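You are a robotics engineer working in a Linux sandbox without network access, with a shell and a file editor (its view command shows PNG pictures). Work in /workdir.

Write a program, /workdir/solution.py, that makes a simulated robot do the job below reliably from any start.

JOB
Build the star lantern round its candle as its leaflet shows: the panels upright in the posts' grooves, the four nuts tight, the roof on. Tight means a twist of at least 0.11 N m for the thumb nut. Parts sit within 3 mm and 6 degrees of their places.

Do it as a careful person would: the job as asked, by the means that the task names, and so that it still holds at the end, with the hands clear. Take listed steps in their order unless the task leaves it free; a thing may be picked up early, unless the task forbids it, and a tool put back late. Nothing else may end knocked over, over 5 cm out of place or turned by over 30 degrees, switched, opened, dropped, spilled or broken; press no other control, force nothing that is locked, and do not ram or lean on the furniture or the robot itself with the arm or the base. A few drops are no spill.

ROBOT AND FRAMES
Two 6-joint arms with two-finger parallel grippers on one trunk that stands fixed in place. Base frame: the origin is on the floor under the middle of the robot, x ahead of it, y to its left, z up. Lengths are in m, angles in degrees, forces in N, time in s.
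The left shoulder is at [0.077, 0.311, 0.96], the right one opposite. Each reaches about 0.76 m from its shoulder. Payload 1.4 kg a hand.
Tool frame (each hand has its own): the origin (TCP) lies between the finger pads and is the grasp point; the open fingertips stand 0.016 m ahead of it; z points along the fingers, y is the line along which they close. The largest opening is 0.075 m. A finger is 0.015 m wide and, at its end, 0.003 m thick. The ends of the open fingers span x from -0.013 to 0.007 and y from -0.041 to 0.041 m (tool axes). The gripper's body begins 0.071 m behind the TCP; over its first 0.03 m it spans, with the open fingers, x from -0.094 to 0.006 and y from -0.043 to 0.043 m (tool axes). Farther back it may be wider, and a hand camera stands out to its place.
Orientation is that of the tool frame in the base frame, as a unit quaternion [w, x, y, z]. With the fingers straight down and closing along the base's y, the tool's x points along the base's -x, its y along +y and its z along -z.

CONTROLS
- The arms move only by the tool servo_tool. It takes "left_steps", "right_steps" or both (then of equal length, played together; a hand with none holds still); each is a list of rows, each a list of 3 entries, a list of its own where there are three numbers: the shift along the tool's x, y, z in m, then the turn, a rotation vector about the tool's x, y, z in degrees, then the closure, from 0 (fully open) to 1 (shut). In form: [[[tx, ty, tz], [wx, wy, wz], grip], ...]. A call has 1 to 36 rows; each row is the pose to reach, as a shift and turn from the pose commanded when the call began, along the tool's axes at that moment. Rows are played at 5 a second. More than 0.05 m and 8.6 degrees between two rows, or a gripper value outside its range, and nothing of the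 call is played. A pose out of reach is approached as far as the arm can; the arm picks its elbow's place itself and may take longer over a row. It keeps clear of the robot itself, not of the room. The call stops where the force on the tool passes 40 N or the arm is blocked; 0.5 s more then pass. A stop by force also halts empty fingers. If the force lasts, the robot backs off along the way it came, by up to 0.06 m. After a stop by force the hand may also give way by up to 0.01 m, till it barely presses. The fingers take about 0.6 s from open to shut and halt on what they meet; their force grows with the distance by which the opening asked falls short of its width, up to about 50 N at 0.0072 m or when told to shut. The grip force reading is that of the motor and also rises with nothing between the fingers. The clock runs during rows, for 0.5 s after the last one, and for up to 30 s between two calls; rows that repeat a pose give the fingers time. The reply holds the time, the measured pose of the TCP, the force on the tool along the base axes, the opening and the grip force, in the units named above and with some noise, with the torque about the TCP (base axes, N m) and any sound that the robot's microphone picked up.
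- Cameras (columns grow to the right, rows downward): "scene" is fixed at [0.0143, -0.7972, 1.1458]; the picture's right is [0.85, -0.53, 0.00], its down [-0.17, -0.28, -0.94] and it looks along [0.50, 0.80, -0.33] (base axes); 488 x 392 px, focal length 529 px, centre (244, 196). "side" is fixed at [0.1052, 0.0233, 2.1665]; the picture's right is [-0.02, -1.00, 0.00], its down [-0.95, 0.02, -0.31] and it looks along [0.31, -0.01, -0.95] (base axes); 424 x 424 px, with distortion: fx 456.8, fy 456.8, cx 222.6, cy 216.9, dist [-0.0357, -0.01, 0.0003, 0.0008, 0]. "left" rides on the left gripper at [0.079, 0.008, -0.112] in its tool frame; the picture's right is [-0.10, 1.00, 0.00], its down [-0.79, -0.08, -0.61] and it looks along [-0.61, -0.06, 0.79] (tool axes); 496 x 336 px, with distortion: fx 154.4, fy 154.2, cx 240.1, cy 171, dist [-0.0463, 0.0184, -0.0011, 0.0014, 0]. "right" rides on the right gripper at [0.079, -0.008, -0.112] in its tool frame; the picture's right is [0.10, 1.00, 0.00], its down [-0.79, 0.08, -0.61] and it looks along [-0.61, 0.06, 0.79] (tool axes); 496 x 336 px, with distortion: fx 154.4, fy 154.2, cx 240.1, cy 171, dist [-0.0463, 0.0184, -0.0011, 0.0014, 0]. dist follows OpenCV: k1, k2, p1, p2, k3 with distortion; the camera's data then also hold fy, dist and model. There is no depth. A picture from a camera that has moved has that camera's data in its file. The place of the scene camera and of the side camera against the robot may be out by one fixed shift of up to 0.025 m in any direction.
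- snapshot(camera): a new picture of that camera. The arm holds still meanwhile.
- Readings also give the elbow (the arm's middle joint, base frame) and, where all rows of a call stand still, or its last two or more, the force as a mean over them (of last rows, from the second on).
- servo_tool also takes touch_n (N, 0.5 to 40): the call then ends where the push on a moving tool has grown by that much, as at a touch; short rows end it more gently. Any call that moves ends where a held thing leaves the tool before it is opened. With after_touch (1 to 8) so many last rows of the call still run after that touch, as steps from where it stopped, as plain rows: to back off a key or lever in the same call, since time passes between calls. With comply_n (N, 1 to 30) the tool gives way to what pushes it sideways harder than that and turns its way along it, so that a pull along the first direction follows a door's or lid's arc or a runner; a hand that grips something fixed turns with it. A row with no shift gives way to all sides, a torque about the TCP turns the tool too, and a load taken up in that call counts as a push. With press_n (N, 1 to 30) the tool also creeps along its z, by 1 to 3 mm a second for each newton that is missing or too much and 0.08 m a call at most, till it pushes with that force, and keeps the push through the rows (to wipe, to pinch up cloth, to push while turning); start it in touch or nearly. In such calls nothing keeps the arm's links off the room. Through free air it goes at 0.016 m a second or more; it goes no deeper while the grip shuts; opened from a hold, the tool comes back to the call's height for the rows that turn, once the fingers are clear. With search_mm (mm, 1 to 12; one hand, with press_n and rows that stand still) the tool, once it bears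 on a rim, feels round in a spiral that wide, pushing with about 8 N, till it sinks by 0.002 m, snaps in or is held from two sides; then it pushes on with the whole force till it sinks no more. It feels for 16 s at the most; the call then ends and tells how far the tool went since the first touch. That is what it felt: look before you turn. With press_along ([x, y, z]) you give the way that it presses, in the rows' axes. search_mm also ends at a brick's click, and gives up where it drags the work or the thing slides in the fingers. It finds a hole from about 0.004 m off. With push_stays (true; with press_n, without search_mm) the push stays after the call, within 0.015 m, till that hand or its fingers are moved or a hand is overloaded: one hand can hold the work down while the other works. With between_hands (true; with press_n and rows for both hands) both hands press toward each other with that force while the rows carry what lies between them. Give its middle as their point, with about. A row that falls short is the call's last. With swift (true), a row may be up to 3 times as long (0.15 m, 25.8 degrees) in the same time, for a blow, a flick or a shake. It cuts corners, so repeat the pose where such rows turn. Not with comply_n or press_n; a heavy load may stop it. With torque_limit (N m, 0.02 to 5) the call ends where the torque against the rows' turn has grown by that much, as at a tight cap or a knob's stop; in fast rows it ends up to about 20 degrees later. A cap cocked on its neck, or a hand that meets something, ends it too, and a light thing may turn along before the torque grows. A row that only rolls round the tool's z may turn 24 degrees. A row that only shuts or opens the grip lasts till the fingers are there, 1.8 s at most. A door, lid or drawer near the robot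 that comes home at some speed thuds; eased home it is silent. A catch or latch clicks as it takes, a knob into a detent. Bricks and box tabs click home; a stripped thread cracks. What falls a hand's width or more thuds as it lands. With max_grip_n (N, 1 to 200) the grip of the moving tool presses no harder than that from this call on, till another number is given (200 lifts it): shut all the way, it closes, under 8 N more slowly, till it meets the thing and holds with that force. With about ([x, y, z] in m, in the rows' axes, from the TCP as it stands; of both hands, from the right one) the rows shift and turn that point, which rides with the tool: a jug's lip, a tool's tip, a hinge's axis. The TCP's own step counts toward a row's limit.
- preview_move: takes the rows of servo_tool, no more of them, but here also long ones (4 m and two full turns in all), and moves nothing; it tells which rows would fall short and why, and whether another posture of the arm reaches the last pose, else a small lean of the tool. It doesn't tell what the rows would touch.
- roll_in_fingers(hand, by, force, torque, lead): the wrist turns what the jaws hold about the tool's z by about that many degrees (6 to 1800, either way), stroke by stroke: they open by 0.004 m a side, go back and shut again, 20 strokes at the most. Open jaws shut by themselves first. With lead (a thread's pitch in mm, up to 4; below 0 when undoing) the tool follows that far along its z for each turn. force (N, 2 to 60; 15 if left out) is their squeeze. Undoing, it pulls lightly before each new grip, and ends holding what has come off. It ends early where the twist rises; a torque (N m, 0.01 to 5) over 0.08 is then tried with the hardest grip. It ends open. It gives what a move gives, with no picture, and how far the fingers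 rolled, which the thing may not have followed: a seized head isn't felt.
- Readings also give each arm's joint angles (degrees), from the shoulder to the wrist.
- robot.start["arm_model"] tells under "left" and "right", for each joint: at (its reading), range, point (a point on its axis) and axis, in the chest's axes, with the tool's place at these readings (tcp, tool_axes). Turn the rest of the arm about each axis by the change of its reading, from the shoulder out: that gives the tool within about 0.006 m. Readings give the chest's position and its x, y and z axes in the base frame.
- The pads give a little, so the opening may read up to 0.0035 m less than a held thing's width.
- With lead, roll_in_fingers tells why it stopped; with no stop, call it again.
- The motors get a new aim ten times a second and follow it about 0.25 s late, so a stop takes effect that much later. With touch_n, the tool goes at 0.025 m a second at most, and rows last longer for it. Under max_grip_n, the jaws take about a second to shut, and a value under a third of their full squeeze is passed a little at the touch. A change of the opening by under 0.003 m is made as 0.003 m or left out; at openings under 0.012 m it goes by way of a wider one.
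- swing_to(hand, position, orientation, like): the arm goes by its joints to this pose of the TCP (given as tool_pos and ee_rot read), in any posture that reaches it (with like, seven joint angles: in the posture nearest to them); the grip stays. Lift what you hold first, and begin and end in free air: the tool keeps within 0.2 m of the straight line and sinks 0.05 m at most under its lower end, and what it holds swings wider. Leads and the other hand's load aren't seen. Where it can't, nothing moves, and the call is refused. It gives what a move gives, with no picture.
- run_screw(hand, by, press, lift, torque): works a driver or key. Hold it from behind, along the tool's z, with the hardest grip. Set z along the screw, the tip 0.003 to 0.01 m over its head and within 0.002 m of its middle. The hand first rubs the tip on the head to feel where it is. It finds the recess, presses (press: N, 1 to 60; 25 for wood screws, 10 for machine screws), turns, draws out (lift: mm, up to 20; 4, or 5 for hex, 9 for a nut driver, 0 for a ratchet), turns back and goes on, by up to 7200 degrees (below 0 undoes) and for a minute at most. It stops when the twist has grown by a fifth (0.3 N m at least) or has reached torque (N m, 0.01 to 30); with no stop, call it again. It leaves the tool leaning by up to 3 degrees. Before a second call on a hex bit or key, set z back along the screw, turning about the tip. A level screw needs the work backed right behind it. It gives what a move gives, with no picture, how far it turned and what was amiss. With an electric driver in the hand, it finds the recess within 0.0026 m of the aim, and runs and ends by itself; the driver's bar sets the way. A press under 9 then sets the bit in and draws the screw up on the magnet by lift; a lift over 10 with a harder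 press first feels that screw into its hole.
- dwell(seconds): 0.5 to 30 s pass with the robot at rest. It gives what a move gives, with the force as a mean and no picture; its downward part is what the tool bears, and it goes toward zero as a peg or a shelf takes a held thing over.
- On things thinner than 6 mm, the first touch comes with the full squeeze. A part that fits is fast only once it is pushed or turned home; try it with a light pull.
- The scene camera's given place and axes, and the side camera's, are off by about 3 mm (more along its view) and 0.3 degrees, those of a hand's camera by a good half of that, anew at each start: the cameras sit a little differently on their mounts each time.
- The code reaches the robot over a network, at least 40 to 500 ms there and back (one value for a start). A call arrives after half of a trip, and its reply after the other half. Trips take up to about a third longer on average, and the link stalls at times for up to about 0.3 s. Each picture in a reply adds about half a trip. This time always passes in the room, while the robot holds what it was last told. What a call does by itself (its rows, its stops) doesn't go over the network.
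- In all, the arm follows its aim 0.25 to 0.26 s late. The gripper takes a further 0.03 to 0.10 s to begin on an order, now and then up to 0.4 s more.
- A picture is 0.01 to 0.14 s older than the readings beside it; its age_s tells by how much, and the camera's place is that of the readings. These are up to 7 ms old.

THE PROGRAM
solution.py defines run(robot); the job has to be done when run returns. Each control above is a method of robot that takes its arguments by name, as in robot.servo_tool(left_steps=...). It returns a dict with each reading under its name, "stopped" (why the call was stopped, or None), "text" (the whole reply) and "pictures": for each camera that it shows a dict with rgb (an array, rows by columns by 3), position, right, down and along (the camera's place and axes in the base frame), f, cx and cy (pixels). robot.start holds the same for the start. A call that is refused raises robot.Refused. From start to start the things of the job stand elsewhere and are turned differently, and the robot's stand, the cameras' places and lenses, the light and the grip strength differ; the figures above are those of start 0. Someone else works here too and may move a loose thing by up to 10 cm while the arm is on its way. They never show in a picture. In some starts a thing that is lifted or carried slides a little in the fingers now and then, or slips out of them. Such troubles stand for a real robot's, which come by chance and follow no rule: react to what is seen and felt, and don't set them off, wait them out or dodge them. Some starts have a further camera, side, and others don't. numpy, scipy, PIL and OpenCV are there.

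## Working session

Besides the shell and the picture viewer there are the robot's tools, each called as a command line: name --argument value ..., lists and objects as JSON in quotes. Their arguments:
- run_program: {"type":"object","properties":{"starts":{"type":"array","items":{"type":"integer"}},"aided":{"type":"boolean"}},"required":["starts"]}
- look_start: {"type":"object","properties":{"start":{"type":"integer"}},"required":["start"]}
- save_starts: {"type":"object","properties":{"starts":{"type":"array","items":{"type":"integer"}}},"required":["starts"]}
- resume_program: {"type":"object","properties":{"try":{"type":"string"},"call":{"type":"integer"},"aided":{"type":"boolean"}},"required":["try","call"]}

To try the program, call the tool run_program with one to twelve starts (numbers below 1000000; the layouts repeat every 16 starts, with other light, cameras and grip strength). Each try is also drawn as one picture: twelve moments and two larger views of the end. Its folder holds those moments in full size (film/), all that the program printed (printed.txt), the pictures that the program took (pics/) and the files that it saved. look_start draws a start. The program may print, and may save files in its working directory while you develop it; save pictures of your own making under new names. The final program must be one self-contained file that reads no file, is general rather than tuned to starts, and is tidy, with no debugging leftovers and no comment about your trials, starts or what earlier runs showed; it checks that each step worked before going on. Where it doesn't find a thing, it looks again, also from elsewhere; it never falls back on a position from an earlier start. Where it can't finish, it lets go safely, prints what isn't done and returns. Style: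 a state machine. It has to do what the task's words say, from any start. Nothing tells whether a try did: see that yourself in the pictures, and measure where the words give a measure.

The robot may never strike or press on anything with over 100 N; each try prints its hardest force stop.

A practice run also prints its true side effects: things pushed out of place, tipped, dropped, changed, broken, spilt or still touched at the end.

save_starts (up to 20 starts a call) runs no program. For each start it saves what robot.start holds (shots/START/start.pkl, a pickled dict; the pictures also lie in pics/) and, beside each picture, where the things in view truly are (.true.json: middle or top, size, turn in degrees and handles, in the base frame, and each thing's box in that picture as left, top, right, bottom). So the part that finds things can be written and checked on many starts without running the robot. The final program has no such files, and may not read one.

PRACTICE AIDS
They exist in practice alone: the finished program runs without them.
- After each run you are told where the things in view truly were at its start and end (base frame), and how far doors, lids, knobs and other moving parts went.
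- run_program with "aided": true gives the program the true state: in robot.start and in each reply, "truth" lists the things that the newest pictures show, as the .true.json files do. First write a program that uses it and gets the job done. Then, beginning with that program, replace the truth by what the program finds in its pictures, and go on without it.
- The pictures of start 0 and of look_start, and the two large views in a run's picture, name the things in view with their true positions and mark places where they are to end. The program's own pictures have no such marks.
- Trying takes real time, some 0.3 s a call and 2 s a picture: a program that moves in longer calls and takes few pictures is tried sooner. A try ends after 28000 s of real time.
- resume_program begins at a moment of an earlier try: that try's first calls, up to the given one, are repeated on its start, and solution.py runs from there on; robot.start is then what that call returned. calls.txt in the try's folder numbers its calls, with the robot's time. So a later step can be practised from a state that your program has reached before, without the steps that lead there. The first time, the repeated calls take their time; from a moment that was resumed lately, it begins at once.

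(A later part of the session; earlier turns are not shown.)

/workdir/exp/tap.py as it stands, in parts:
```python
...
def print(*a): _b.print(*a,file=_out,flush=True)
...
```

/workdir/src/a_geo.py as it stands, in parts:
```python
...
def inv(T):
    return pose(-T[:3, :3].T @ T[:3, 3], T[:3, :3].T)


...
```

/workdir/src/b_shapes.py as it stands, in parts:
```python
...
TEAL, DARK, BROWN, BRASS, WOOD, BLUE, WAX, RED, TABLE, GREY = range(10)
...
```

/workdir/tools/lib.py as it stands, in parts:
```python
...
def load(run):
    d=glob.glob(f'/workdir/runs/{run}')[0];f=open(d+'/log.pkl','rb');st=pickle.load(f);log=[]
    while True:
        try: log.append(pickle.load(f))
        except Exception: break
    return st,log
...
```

View /workdir/view/a.png

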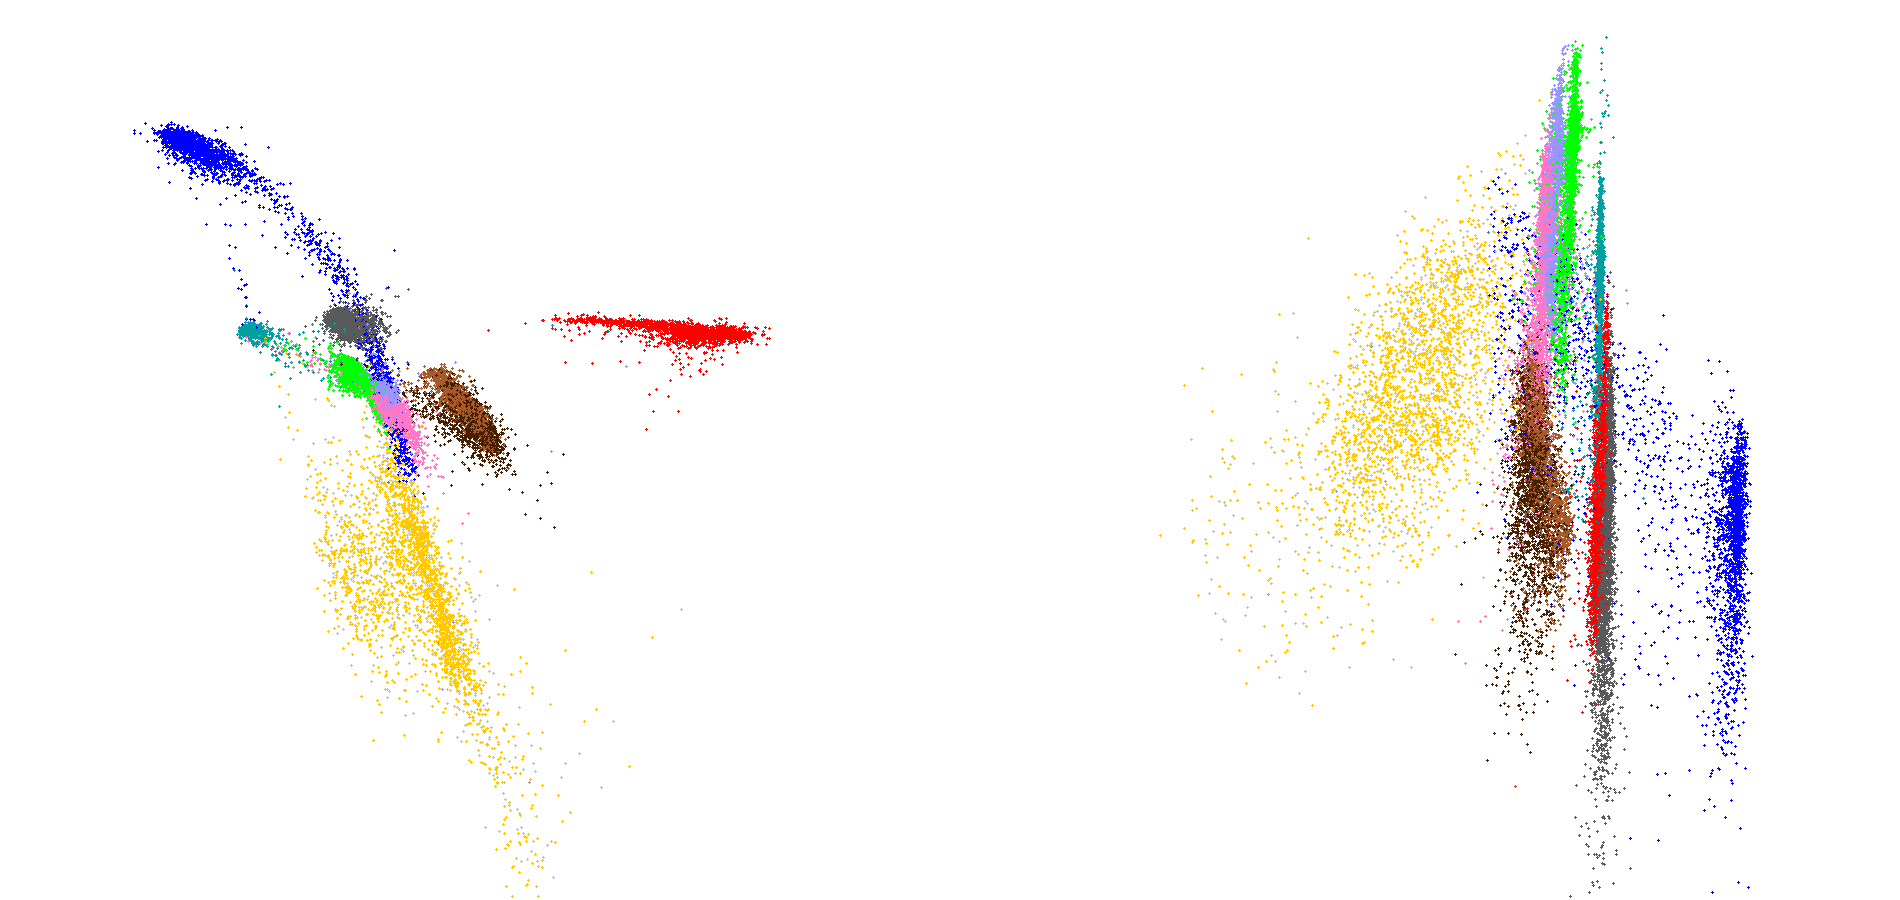

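```bash
cd /workdir && export OMP_NUM_THREADS=1 OPENBLAS_NUM_THREADS=1; cat > tools/c3.py <<'E'
import pickle,numpy as np
D=pickle.load(open('/tmp/col.pkl','rb'));names='TEAL DARK BROWN BRASS WOOD BLUE WAX RED TABLE GREY'.split()
D[2]=np.vstack([D[1],D[2]]);D.pop(1);D[5]=D[5][D[5][:,1]>.3]
for k in sorted(D):
    x=D[k][~np.isin(D[k][:,3],(2,5))];keep=np.ones(len(x),bool)
    for it in range(4):
        A=np.c_[np.ones(len(x)),x[:,2]];c=np.linalg.lstsq(A[keep],x[keep,:2],rcond=None)[0];r=x[:,:2]-A@c;C=np.cov(r[keep].T);keep=(r@np.linalg.inv(C)*r).sum(1)<12
    s=np.sqrt(np.diag(C));print(names[k],c[0].round(3),c[1].round(3),s.round(3),round(C[0,1]/s[0]/s[1],2),x[keep,2].mean().round(2),x[keep,2].std().round(2),keep.mean().round(2))
E
python tools/c3.py
```

```text
TEAL [-0.001  0.   ] [-0.025  0.017] [0.008 0.007] 0.13 -0.02 0.19 0.9
BROWN [ 0.55  -0.326] [ 0.039 -0.065] [0.035 0.06 ] -0.83 -0.68 0.24 0.95
BRASS [ 0.358 -0.65 ] [-0.091  0.524] [0.107 0.209] -0.74 -0.41 0.32 0.99
WOOD [ 0.336 -0.264] [-0.045  0.073] [0.019 0.026] -0.63 0.01 0.28 0.95
BLUE [-0.181  0.638] [-0.059  0.037] [0.051 0.04 ] -0.79 -0.93 0.26 0.93
WAX [ 0.25  -0.165] [0.001 0.07 ] [0.021 0.023] -0.68 0.31 0.28 0.92
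RED [0.908 0.031] [-0.177  0.049] [0.086 0.016] -0.45 -0.78 0.29 0.96
TABLE [ 0.338 -0.226] [-0.048  0.06 ] [0.008 0.019] -0.39 0.29 0.24 0.94
GREY [0.186 0.059] [-0.044  0.033] [0.022 0.021] -0.25 -1.0 0.37 0.96
```

```bash
cd /workdir && ls -la . src exp tools runs && wc -l src/*.py
```

```text
.:
total 68
drwxr-xr-x 10 agent agent  4096 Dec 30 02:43 .
drwxr-xr-x 22 root  root   4096 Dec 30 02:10 ..
drwxr-xr-x  2 agent agent  4096 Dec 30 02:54 exp
drwxr-xr-x  2 agent agent  4096 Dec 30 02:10 pics
drwxr-xr-x 19 agent agent  4096 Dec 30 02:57 runs
drwxr-xr-x 18 agent agent  4096 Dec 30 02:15 shots
-rw-r--r--  1 agent agent 23426 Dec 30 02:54 solution.py
drwxr-xr-x  2 agent agent  4096 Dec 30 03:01 src
drwxr-xr-x  3 agent agent  4096 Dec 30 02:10 start0
drwxr-xr-x  2 agent agent  4096 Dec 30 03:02 tools
drwxr-xr-x  2 agent agent  4096 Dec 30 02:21 view

exp:
total 680
drwxr-xr-x  2 agent agent   4096 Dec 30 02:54 .
drwxr-xr-x 10 agent agent   4096 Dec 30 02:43 ..
-rw-r--r--  1 agent agent  18577 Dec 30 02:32 ba0.pkl
-rw-r--r--  1 agent agent   3628 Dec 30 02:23 base0.py
-rw-r--r--  1 agent agent   1513 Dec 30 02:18 e1.py
-rw-r--r--  1 agent agent   1828 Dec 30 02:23 e2.py
-rw-r--r--  1 agent agent   3008 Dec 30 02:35 e3.py
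-rw-r--r--  1 agent agent   2357 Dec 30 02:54 e4.py
-rw-r--r--  1 agent agent 641629 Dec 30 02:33 err0.pkl
-rw-r--r--  1 agent agent    637 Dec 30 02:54 tap.py

runs:
total 76
drwxr-xr-x 19 agent agent 4096 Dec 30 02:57 .
drwxr-xr-x 10 agent agent 4096 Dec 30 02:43 ..
drwxr-xr-x  3 agent agent 4096 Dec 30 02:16 002_start2
drwxr-xr-x  4 agent agent 4096 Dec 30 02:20 003_start2
drwxr-xr-x  4 agent agent 4096 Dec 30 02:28 004_start18
drwxr-xr-x  4 agent agent 4096 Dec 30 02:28 004_start2
drwxr-xr-x  4 agent agent 4096 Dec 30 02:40 005_start18
drwxr-xr-x  4 agent agent 4096 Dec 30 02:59 006_start16
drwxr-xr-x  4 agent agent 4096 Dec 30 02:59 006_start17
drwxr-xr-x  4 agent agent 4096 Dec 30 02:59 006_start19
drwxr-xr-x  4 agent agent 4096 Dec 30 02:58 006_start20
drwxr-xr-x  4 agent agent 4096 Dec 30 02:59 006_start21
drwxr-xr-x  4 agent agent 4096 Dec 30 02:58 006_start22
drwxr-xr-x  4 agent agent 4096 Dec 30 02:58 006_start23
drwxr-xr-x  4 agent agent 4096 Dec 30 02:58 006_start24
drwxr-xr-x  4 agent agent 4096 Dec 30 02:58 006_start25
drwxr-xr-x  4 agent agent 4096 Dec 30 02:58 006_start26
drwxr-xr-x  4 agent agent 4096 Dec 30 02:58 006_start27
drwxr-xr-x  4 agent agent 4096 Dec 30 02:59 006_start34

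src:
total 52
drwxr-xr-x  2 agent agent  4096 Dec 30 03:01 .
drwxr-xr-x 10 agent agent  4096 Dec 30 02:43 ..
-rw-r--r--  1 agent agent  2364 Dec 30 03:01 a_geo.py
-rw-r--r--  1 agent agent 11586 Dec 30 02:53 b_shapes.py
-rw-r--r--  1 agent agent  6518 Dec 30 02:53 c_arm.py
-rw-r--r--  1 agent agent  8916 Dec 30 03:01 d_view.py
-rw-r--r--  1 agent agent  5995 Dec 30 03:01 e_world.py

tools:
total 108
drwxr-xr-x  2 agent agent 4096 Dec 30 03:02 .
drwxr-xr-x 10 agent agent 4096 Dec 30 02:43 ..
-rw-r--r--  1 agent agent 3139 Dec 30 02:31 ba0.py
-rw-r--r--  1 agent agent   84 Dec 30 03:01 c0.py
-rw-r--r--  1 agent agent 1754 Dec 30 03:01 c1.py
-rw-r--r--  1 agent agent 2203 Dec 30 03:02 c2.py
-rw-r--r--  1 agent agent  646 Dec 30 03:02 c3.py
-rw-r--r--  1 agent agent  666 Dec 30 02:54 dry.py
-rw-r--r--  1 agent agent  494 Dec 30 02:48 g1.py
-rw-r--r--  1 agent agent 2856 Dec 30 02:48 g2.py
-rw-r--r--  1 agent agent 1021 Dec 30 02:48 g3.py
-rw-r--r--  1 agent agent 2335 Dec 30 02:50 g4.py
-rw-r--r--  1 agent agent  719 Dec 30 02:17 kin0.py
-rw-r--r--  1 agent agent  881 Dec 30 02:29 ld.py
-rw-r--r--  1 agent agent 1574 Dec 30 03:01 lib.py
-rw-r--r--  1 agent agent  693 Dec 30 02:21 mont.py
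-rw-r--r--  1 agent agent  405 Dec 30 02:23 t1.py
-rw-r--r--  1 agent agent  277 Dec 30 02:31 t2.py
-rw-r--r--  1 agent agent 1455 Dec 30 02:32 t3.py
-rw-r--r--  1 agent agent 2408 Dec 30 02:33 t4.py
-rw-r--r--  1 agent agent  430 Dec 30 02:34 t5.py
-rw-r--r--  1 agent agent 1098 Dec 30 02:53 t6.py
-rw-r--r--  1 agent agent  685 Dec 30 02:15 tr.py
-rw-r--r--  1 agent agent  919 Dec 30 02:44 tr2.py
-rw-r--r--  1 agent agent 9980 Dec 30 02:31 v0.py
  102 src/a_geo.py
  274 src/b_shapes.py
  143 src/c_arm.py
  172 src/d_view.py
  138 src/e_world.py
  829 total
```

```bash
cd /workdir && cat src/a_geo.py src/b_shapes.py
```

```text
"""Builds the star lantern: cup, candle, posts, panels, top frame, nuts, roof.

The hand cameras fit edge models of the parts to their pictures. A Kalman filter
turns these fits into the parts' poses and into the error of each arm. Every part
is planned as a grasp that is reachable and free at both its ends, steered to its
seat by sight, and checked there. A state machine orders the steps and repeats
those that fail.
"""
import functools
import itertools

import cv2
import numpy as np
from scipy.linalg import block_diag
from scipy.spatial import ConvexHull
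from scipy.spatial.transform import Rotation

MM = 1e-3
DEG = np.pi / 180
HANDS = ("left", "right")
UP = np.array([0.0, 0.0, 1.0])


# ---------------------------------------------------------------- poses

def rot_x(a):
    c, s = np.cos(a), np.sin(a)
    return np.array([[1, 0, 0], [0, c, -s], [0, s, c]])


def rot_y(a):
    c, s = np.cos(a), np.sin(a)
    return np.array([[c, 0, s], [0, 1, 0], [-s, 0, c]])


def rot_z(a):
    c, s = np.cos(a), np.sin(a)
    return np.array([[c, -s, 0], [s, c, 0], [0, 0, 1]])


def rot_exp(w):
    return cv2.Rodrigues(np.asarray(w, float))[0]


def rot_log(R):
    return Rotation.from_matrix(R).as_rotvec()


def pose(p=(0, 0, 0), R=None):
    T = np.eye(4)
    T[:3, 3] = p
    if R is not None:
        T[:3, :3] = R
    return T


def inv(T):
    return pose(-T[:3, :3].T @ T[:3, 3], T[:3, :3].T)


def apply(T, points):
    return np.asarray(points) @ T[:3, :3].T + T[:3, 3]


def shifted(T, d):
    return pose(T[:3, 3] + d, T[:3, :3])


def nudged(T, d):
    """T shifted by d[:3] and turned about its own origin by d[3:], in its parent's axes."""
    return pose(T[:3, 3] + d[:3], rot_exp(d[3:]) @ T[:3, :3])


def offset(A, B):
    """The nudge that takes pose A to pose B."""
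    return np.r_[B[:3, 3] - A[:3, 3], rot_log(B[:3, :3] @ A[:3, :3].T)]


def unit(v):
    v = np.asarray(v, float)
    return v / np.maximum(np.linalg.norm(v, axis=-1, keepdims=True), 1e-12)


def norm(v):
    return float(np.linalg.norm(v))


def skew(v):
    return np.array([[0, -v[2], v[1]], [v[2], 0, -v[0]], [-v[1], v[0], 0]])


def wrap(a, period=2 * np.pi):
    return (a + period / 2) % period - period / 2


def yaw_of(T):
    return float(np.arctan2(T[1, 0] - T[0, 1], T[0, 0] + T[1, 1]))


def tilt_of(T):
    return float(np.arccos(np.clip(T[2, 2], -1, 1)))



# ---------------------------------------------------------------- shapes

TEAL, DARK, BROWN, BRASS, WOOD, BLUE, WAX, RED, TABLE, GREY = range(10)


def rect(a, b, x=0.0, y=0.0):
    return [(x - a, y - b), (x + a, y - b), (x + a, y + b), (x - a, y + b)]


def circle(r, x=0.0, y=0.0, n=16):
    return [(x + r * np.cos(t), y + r * np.sin(t)) for t in np.arange(n) * 2 * np.pi / n]


def corners(low, high):
    return np.array(list(itertools.product(*zip(low, high))), float)


class Shape:
    """Edges for the cameras, and convex solids for sight lines and clearances. Built in mm."""

    def __init__(self):
        self.edges, self.hulls = [], []

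    def edge(self, a, b, one_face, other_face, tone, smooth=False):
        self.edges.append(np.r_[a, b, unit(one_face), unit(other_face), tone, smooth])

    def solid(self, points, tone=GREY):
        self.hulls.append((np.array(points, float) * MM, tone))

    def prism(self, outline, low, high, tone, solid=True):
        faces = self.rim(outline, high, tone, 1)
        for i, (a, b) in enumerate(zip(outline, outline[1:] + outline[:1])):
            self.edge([*a, low], [*b, low], -UP, faces[i], tone)
            self.edge([*a, low], [*a, high], faces[i - 1], faces[i], tone)
        if solid:
            self.solid([(*a, z) for a in outline for z in (low, high)], tone)

    def rim(self, outline, z, tone, outward=-1, face=UP):
        """Where walls meet a level face: the walls of a hole, or with outward=1 of a block."""
        faces = []
        for a, b in zip(outline, outline[1:] + outline[:1]):
            faces.append(outward * unit([b[1] - a[1], a[0] - b[0], 0]))
            self.edge([*a, z], [*b, z], face, faces[-1], tone)
        return faces

    def lathe(self, profile, tone, at=(0, 0), n=20, solid=True):
        """A turned solid, or with n=4 a square one; profile lists radius, height, is-sharp."""
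        turn = (np.arange(n + 1) + 0.5) * 2 * np.pi / n
        scale = np.sqrt(2) if n == 4 else 2 / (1 + np.cos(np.pi / n))
        rings = [np.c_[at[0] + r * scale * np.cos(turn), at[1] + r * scale * np.sin(turn),
                       np.full(n + 1, z)] for r, z, _ in profile]
        middle, below = turn[:-1] + np.pi / n, None
        for j, ((r0, z0, sharp), (r1, z1, _)) in enumerate(zip(profile, profile[1:])):
            faces = np.c_[(z1 - z0) * np.cos(middle), (z1 - z0) * np.sin(middle), np.full(n, r0 - r1)]
            for i in range(n):
                if z1 != z0:
                    self.edge(rings[j][i], rings[j + 1][i], faces[i - 1], faces[i], tone, n != 4)
                if j:
                    self.edge(rings[j][i], rings[j][i + 1], below[i], faces[i], tone, not sharp)
            below = faces
        if solid:
            self.solid(np.vstack([ring[:-1:1 if n == 4 else 2] for ring in rings]), tone)

    def close(self, spacing=4.0):
        """Derives the face planes, the points along the solids' edges and those on their faces."""
        table = np.array(self.edges).reshape(-1, 14)
        self.a, self.b = table[:, :3] * MM, table[:, 3:6] * MM
        self.one_face, self.other_face = table[:, 6:9], table[:, 9:12]
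        self.tone, self.smooth = table[:, 12].astype(int), table[:, 13] > 0
        planes, wire, skin = [], [], []
        rng = np.random.default_rng(0)
        hulls = [ConvexHull(points) for points, _ in self.hulls]
        patch = sum(hull.area for hull in hulls) / 300
        for hull, (points, tone) in zip(hulls, self.hulls):
            planes.append(np.unique(hull.equations.round(6), axis=0))
            for i, (triangle, beside) in enumerate(zip(hull.simplices, hull.neighbors)):
                a, b, c = points[triangle]
                for (p, q), j in zip(((b, c), (a, c), (a, b)), beside):
                    if j > i and hull.equations[i, :3] @ hull.equations[j, :3] < 0.9999:
                        wire.append(np.linspace(p, q, int(norm(q - p) / (spacing * MM)) + 2))
                count = int(norm(np.cross(b - a, c - a)) / 2 / patch + rng.random())
                for mix in rng.dirichlet((1, 1, 1), count):
                    skin.append(np.r_[mix @ points[triangle], hull.equations[i, :3], tone])
        self.planes = np.vstack(planes)
        self.firsts = np.cumsum([0] + [len(p) for p in planes[:-1]])
        wire = np.vstack(wire)
        self.wire = wire[np.unique((wire / (spacing * MM / 2)).round(), axis=0, return_index=True)[1]]
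        self.tips = np.vstack([hull.points[hull.vertices] for hull in hulls])
        self.skin, self.patch = np.array(skin), patch
        self.low, self.high = self.tips.min(0), self.tips.max(0)
        self.centre = (self.low + self.high) / 2
        self.radius = np.linalg.norm(self.tips - self.centre, axis=1).max()
        return self

    def distance(self, points):
        """For each point a lower bound of its distance to the solids; negative inside."""
        heights = points @ self.planes[:, :3].T + self.planes[:, 3]
        return np.maximum.reduceat(heights, self.firsts, axis=1).min(1)

    def blocks(self, eye, points, grow):
        """Which of the sight lines from eye to the points pass through a solid grown by grow."""
        at_eye = self.planes[:, :3] @ eye + self.planes[:, 3] - grow
        rise = (points - eye) @ self.planes[:, :3].T
        rise[np.abs(rise) < 1e-12] = 1e-12
        t = -at_eye / rise
        enter = np.maximum.reduceat(np.where(rise < 0, t, 0), self.firsts, axis=1)
        leave = np.minimum.reduceat(np.where(rise > 0, t, 1), self.firsts, axis=1)
        return (np.maximum(enter, 0) < np.minimum(leave, 1)).any(1)


def gap_between(one, A, other, B, enough):
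    """The clearance between two posed shapes; any value from enough on stands for more."""
    if norm(apply(A, one.centre) - apply(B, other.centre)) - one.radius - other.radius > enough:
        return enough
    least, T = enough, inv(A) @ B
    for shape, points in ((one, apply(T, other.wire)), (other, apply(inv(T), one.wire))):
        near = points[((points > shape.low - enough) & (points < shape.high + enough)).all(1)]
        if len(near):
            least = min(least, shape.distance(near).min())
    return least


# The kit, in mm. Each part's origin is the middle of its foot.
TABLE_Z, MAT_Z = 0.740, 0.749
MAT_HALF = (180, 380)
ROD, ROD_TOP, PLATE = 42, 116, 17.4
SOCKET_FLOOR, RECESS_FLOOR = 13, 13
POST_HEIGHT, FRAME_HEIGHT = 85, 8
POST_STANDS = ((-20, 130, 0), (-20, 190, -90), (55, 130, 180), (55, 190, -90))
RACK_SLOTS = tuple((-20 + 42 * k, 300) for k in range(4))
FRAME_STAND = (70, -290, 9)


def mat_shape():
    s = Shape()
    s.prism(rect(*MAT_HALF), -9, 0, TEAL)
    return s.close(40)


def stands_shape():
    """The panels' rack and the frame's rails, which are fixed to the mat."""
    s = Shape()
    s.solid(corners((-43, 253, 0), (128, 347, 17)), TEAL)
    for y in (-320, -260):
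        s.solid(corners((0, y - 4, 0), (140, y + 4, 9)), TEAL)
    return s.close(8)


def room_shape():
    """The leaflet behind the mat and the wall at its left, in the mat's frame."""
    s = Shape()
    s.solid([(x, y, z) for y in (-330, 330) for x, z in ((185, -9), (340, 265), (450, -9))])
    s.solid(corners((-700, 630, -9), (450, 700, 700)))
    return s.close(60)


def base_shape():
    s = Shape()
    s.prism(rect(60, 60), 0, PLATE, DARK)
    s.rim(circle(21, n=24), PLATE, DARK)
    for x, y in rect(ROD, ROD):
        s.rim(rect(10.65, 10.65, x, y), PLATE, DARK)
        s.lathe([(2, PLATE + 2, 0), (2, ROD_TOP - 1.5, 0), (1, ROD_TOP, 0), (0, ROD_TOP, 0)],
                BRASS, (x, y), 12)
    return s.close(3)


def post_shape():
    """The grooves face +x and +y."""
    s, top = Shape(), POST_HEIGHT
    s.prism(rect(9.9, 9.9), 0, top, WOOD)
    for z, face in ((top, UP), (0, -UP)):
        s.rim(circle(2.75, n=12), z, WOOD, face=face)
    for R in (np.eye(3), rot_z(np.pi / 2)):
        for y in (-2.5, 2.5):
            s.edge(R @ [9.9, y, 0], R @ [9.9, y, top], R[:, 0], R[:, 0], WOOD)
            for z, face in ((top, UP), (0, -UP)):
                s.edge(R @ [9.9, y, z], R @ [5.3, y, z], face, face, WOOD)
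        for z, face in ((top, UP), (0, -UP)):
            s.edge(R @ [5.3, -2.5, z], R @ [5.3, 2.5, z], face, face, WOOD)
    return s.close()


def panel_shape():
    s = Shape()
    s.prism(rect(36, 2), 0, 80, BLUE)
    star = [((9.7 if i % 2 else 25) * np.sin(i * np.pi / 5), 40.5 + (9.7 if i % 2 else 25) * np.cos(i * np.pi / 5))
            for i in range(11)]
    for y in (-2, 2):
        for (x0, z0), (x1, z1) in zip(star, star[1:]):
            s.edge([x0, y, z0], [x1, y, z1], [0, y, 0], [0, y, 0], BLUE)
    return s.close()


def frame_shape():
    s, top = Shape(), FRAME_HEIGHT
    s.prism(rect(60, 60), 0, top, BROWN, solid=False)
    for z, face in ((top, UP), (0, -UP)):
        s.rim(rect(24.3, 24.3), z, BROWN, face=face)
        for x, y in rect(ROD, ROD):
            s.rim(circle(3.1, x, y, 12), z, BROWN, face=face)
    for k in range(4):
        s.solid(corners((24.3, -60, 0), (60, 24.3, top)) @ rot_z(k * np.pi / 2).round(), BROWN)
    return s.close(5)


def nut_shape():
    s = Shape()
    s.lathe([(0, 0, 1), (8.3, 0, 1), (8.3, 10.6, 0), (7.05, 13.6, 0), (4.15, 15.5, 0), (0, 16, 0)], BRASS)
    return s.close()


def cup_shape():
    s = Shape()
    s.lathe([(0, 0, 1), (19.8, 0, 1), (19.8, 16, 1), (0, 16, 0)], BRASS, n=24)
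    return s.close()


def candle_shape():
    s = Shape()
    s.lathe([(0, 0, 1), (17, 0, 1), (17, 40, 1), (0, 40, 0)], WAX, n=24)
    s.solid([(x, y, z) for x, y in circle(2.5, n=6) for z in (40, 50)], WAX)
    return s.close()


def roof_shape():
    s = Shape()
    s.lathe([(0, 7, 1), (31, 7, 1), (31, 9.6, 1), (7, 29, 1), (0, 29, 0)], RED, n=4)
    s.lathe([(0, 32.5, 0), (8, 32.5, 1), (8, 41.5, 1), (5, 44, 1), (0, 44, 0)], BRASS, n=16)
    s.solid(corners((-23, -23, 0), (23, 23, 7)), RED)
    return s.close()


# A finger's sections along the tool's z: z, least x, inner and outer face beyond the opening.
FINGER = ((16, -5, 0, 2), (6, -13, 0, 3), (-10, -25, 0.5, 5.5), (-28, -42, 1.5, 12.5),
          (-41, -57, 2, 18), (-50, -85, 3, 22), (-54, -94, 3, 24), (-71, -94, 3.5, 24))


@functools.lru_cache(maxsize=None)
def gripper_shape(opening):
    """A gripper with its camera, at an opening in whole mm, in the tool's frame."""
    s = Shape()
    for side in (-1, 1):
        for first, last in ((0, 2), (2, 4), (4, 7)):
            s.solid([(x, side * (opening / 2 + y), z) for z, least, inner, outer in FINGER[first:last + 1]
                     for x in (least, 6.5) for y in (inner, outer)])
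    s.solid(corners((-94, -opening / 2 - 4, -72), (6, opening / 2 + 4, -62)))
    s.solid(corners((-94, -43, -93), (4, 43, -72)))
    s.solid([(x, y, z) for x, y in circle(31, -44, 0, 8) + [(-96, -16), (-96, 16)] for z in (-190, -93)])
    return s.close(5)


def camera_shape():
    s = Shape()
    s.solid(corners((-15, -15, -128), (75, 15, -116)))
    s.solid([(87 + x, y, z - 122) for x, z in circle(16, n=4) for y in (-22, 22)])
    return s.close(6)


def block_shape(low, high):
    s = Shape()
    s.solid(corners(low, high))
    return s.close(15)


SHAPES = {"mat": mat_shape(), "base": base_shape(), "cup": cup_shape(), "candle": candle_shape(),
          "post": post_shape(), "panel": panel_shape(), "frame": frame_shape(), "nut": nut_shape(),
          "roof": roof_shape()}
STANDS, ROOM, CAMERA = stands_shape(), room_shape(), camera_shape()
PLATFORM = block_shape((-100, -445, 795), (163, 445, 860))
WRIST = block_shape((-65, -40, -35), (40, 40, 105))
FOREARM = block_shape((-95, -38, -30), (-20, 38, 250))
```

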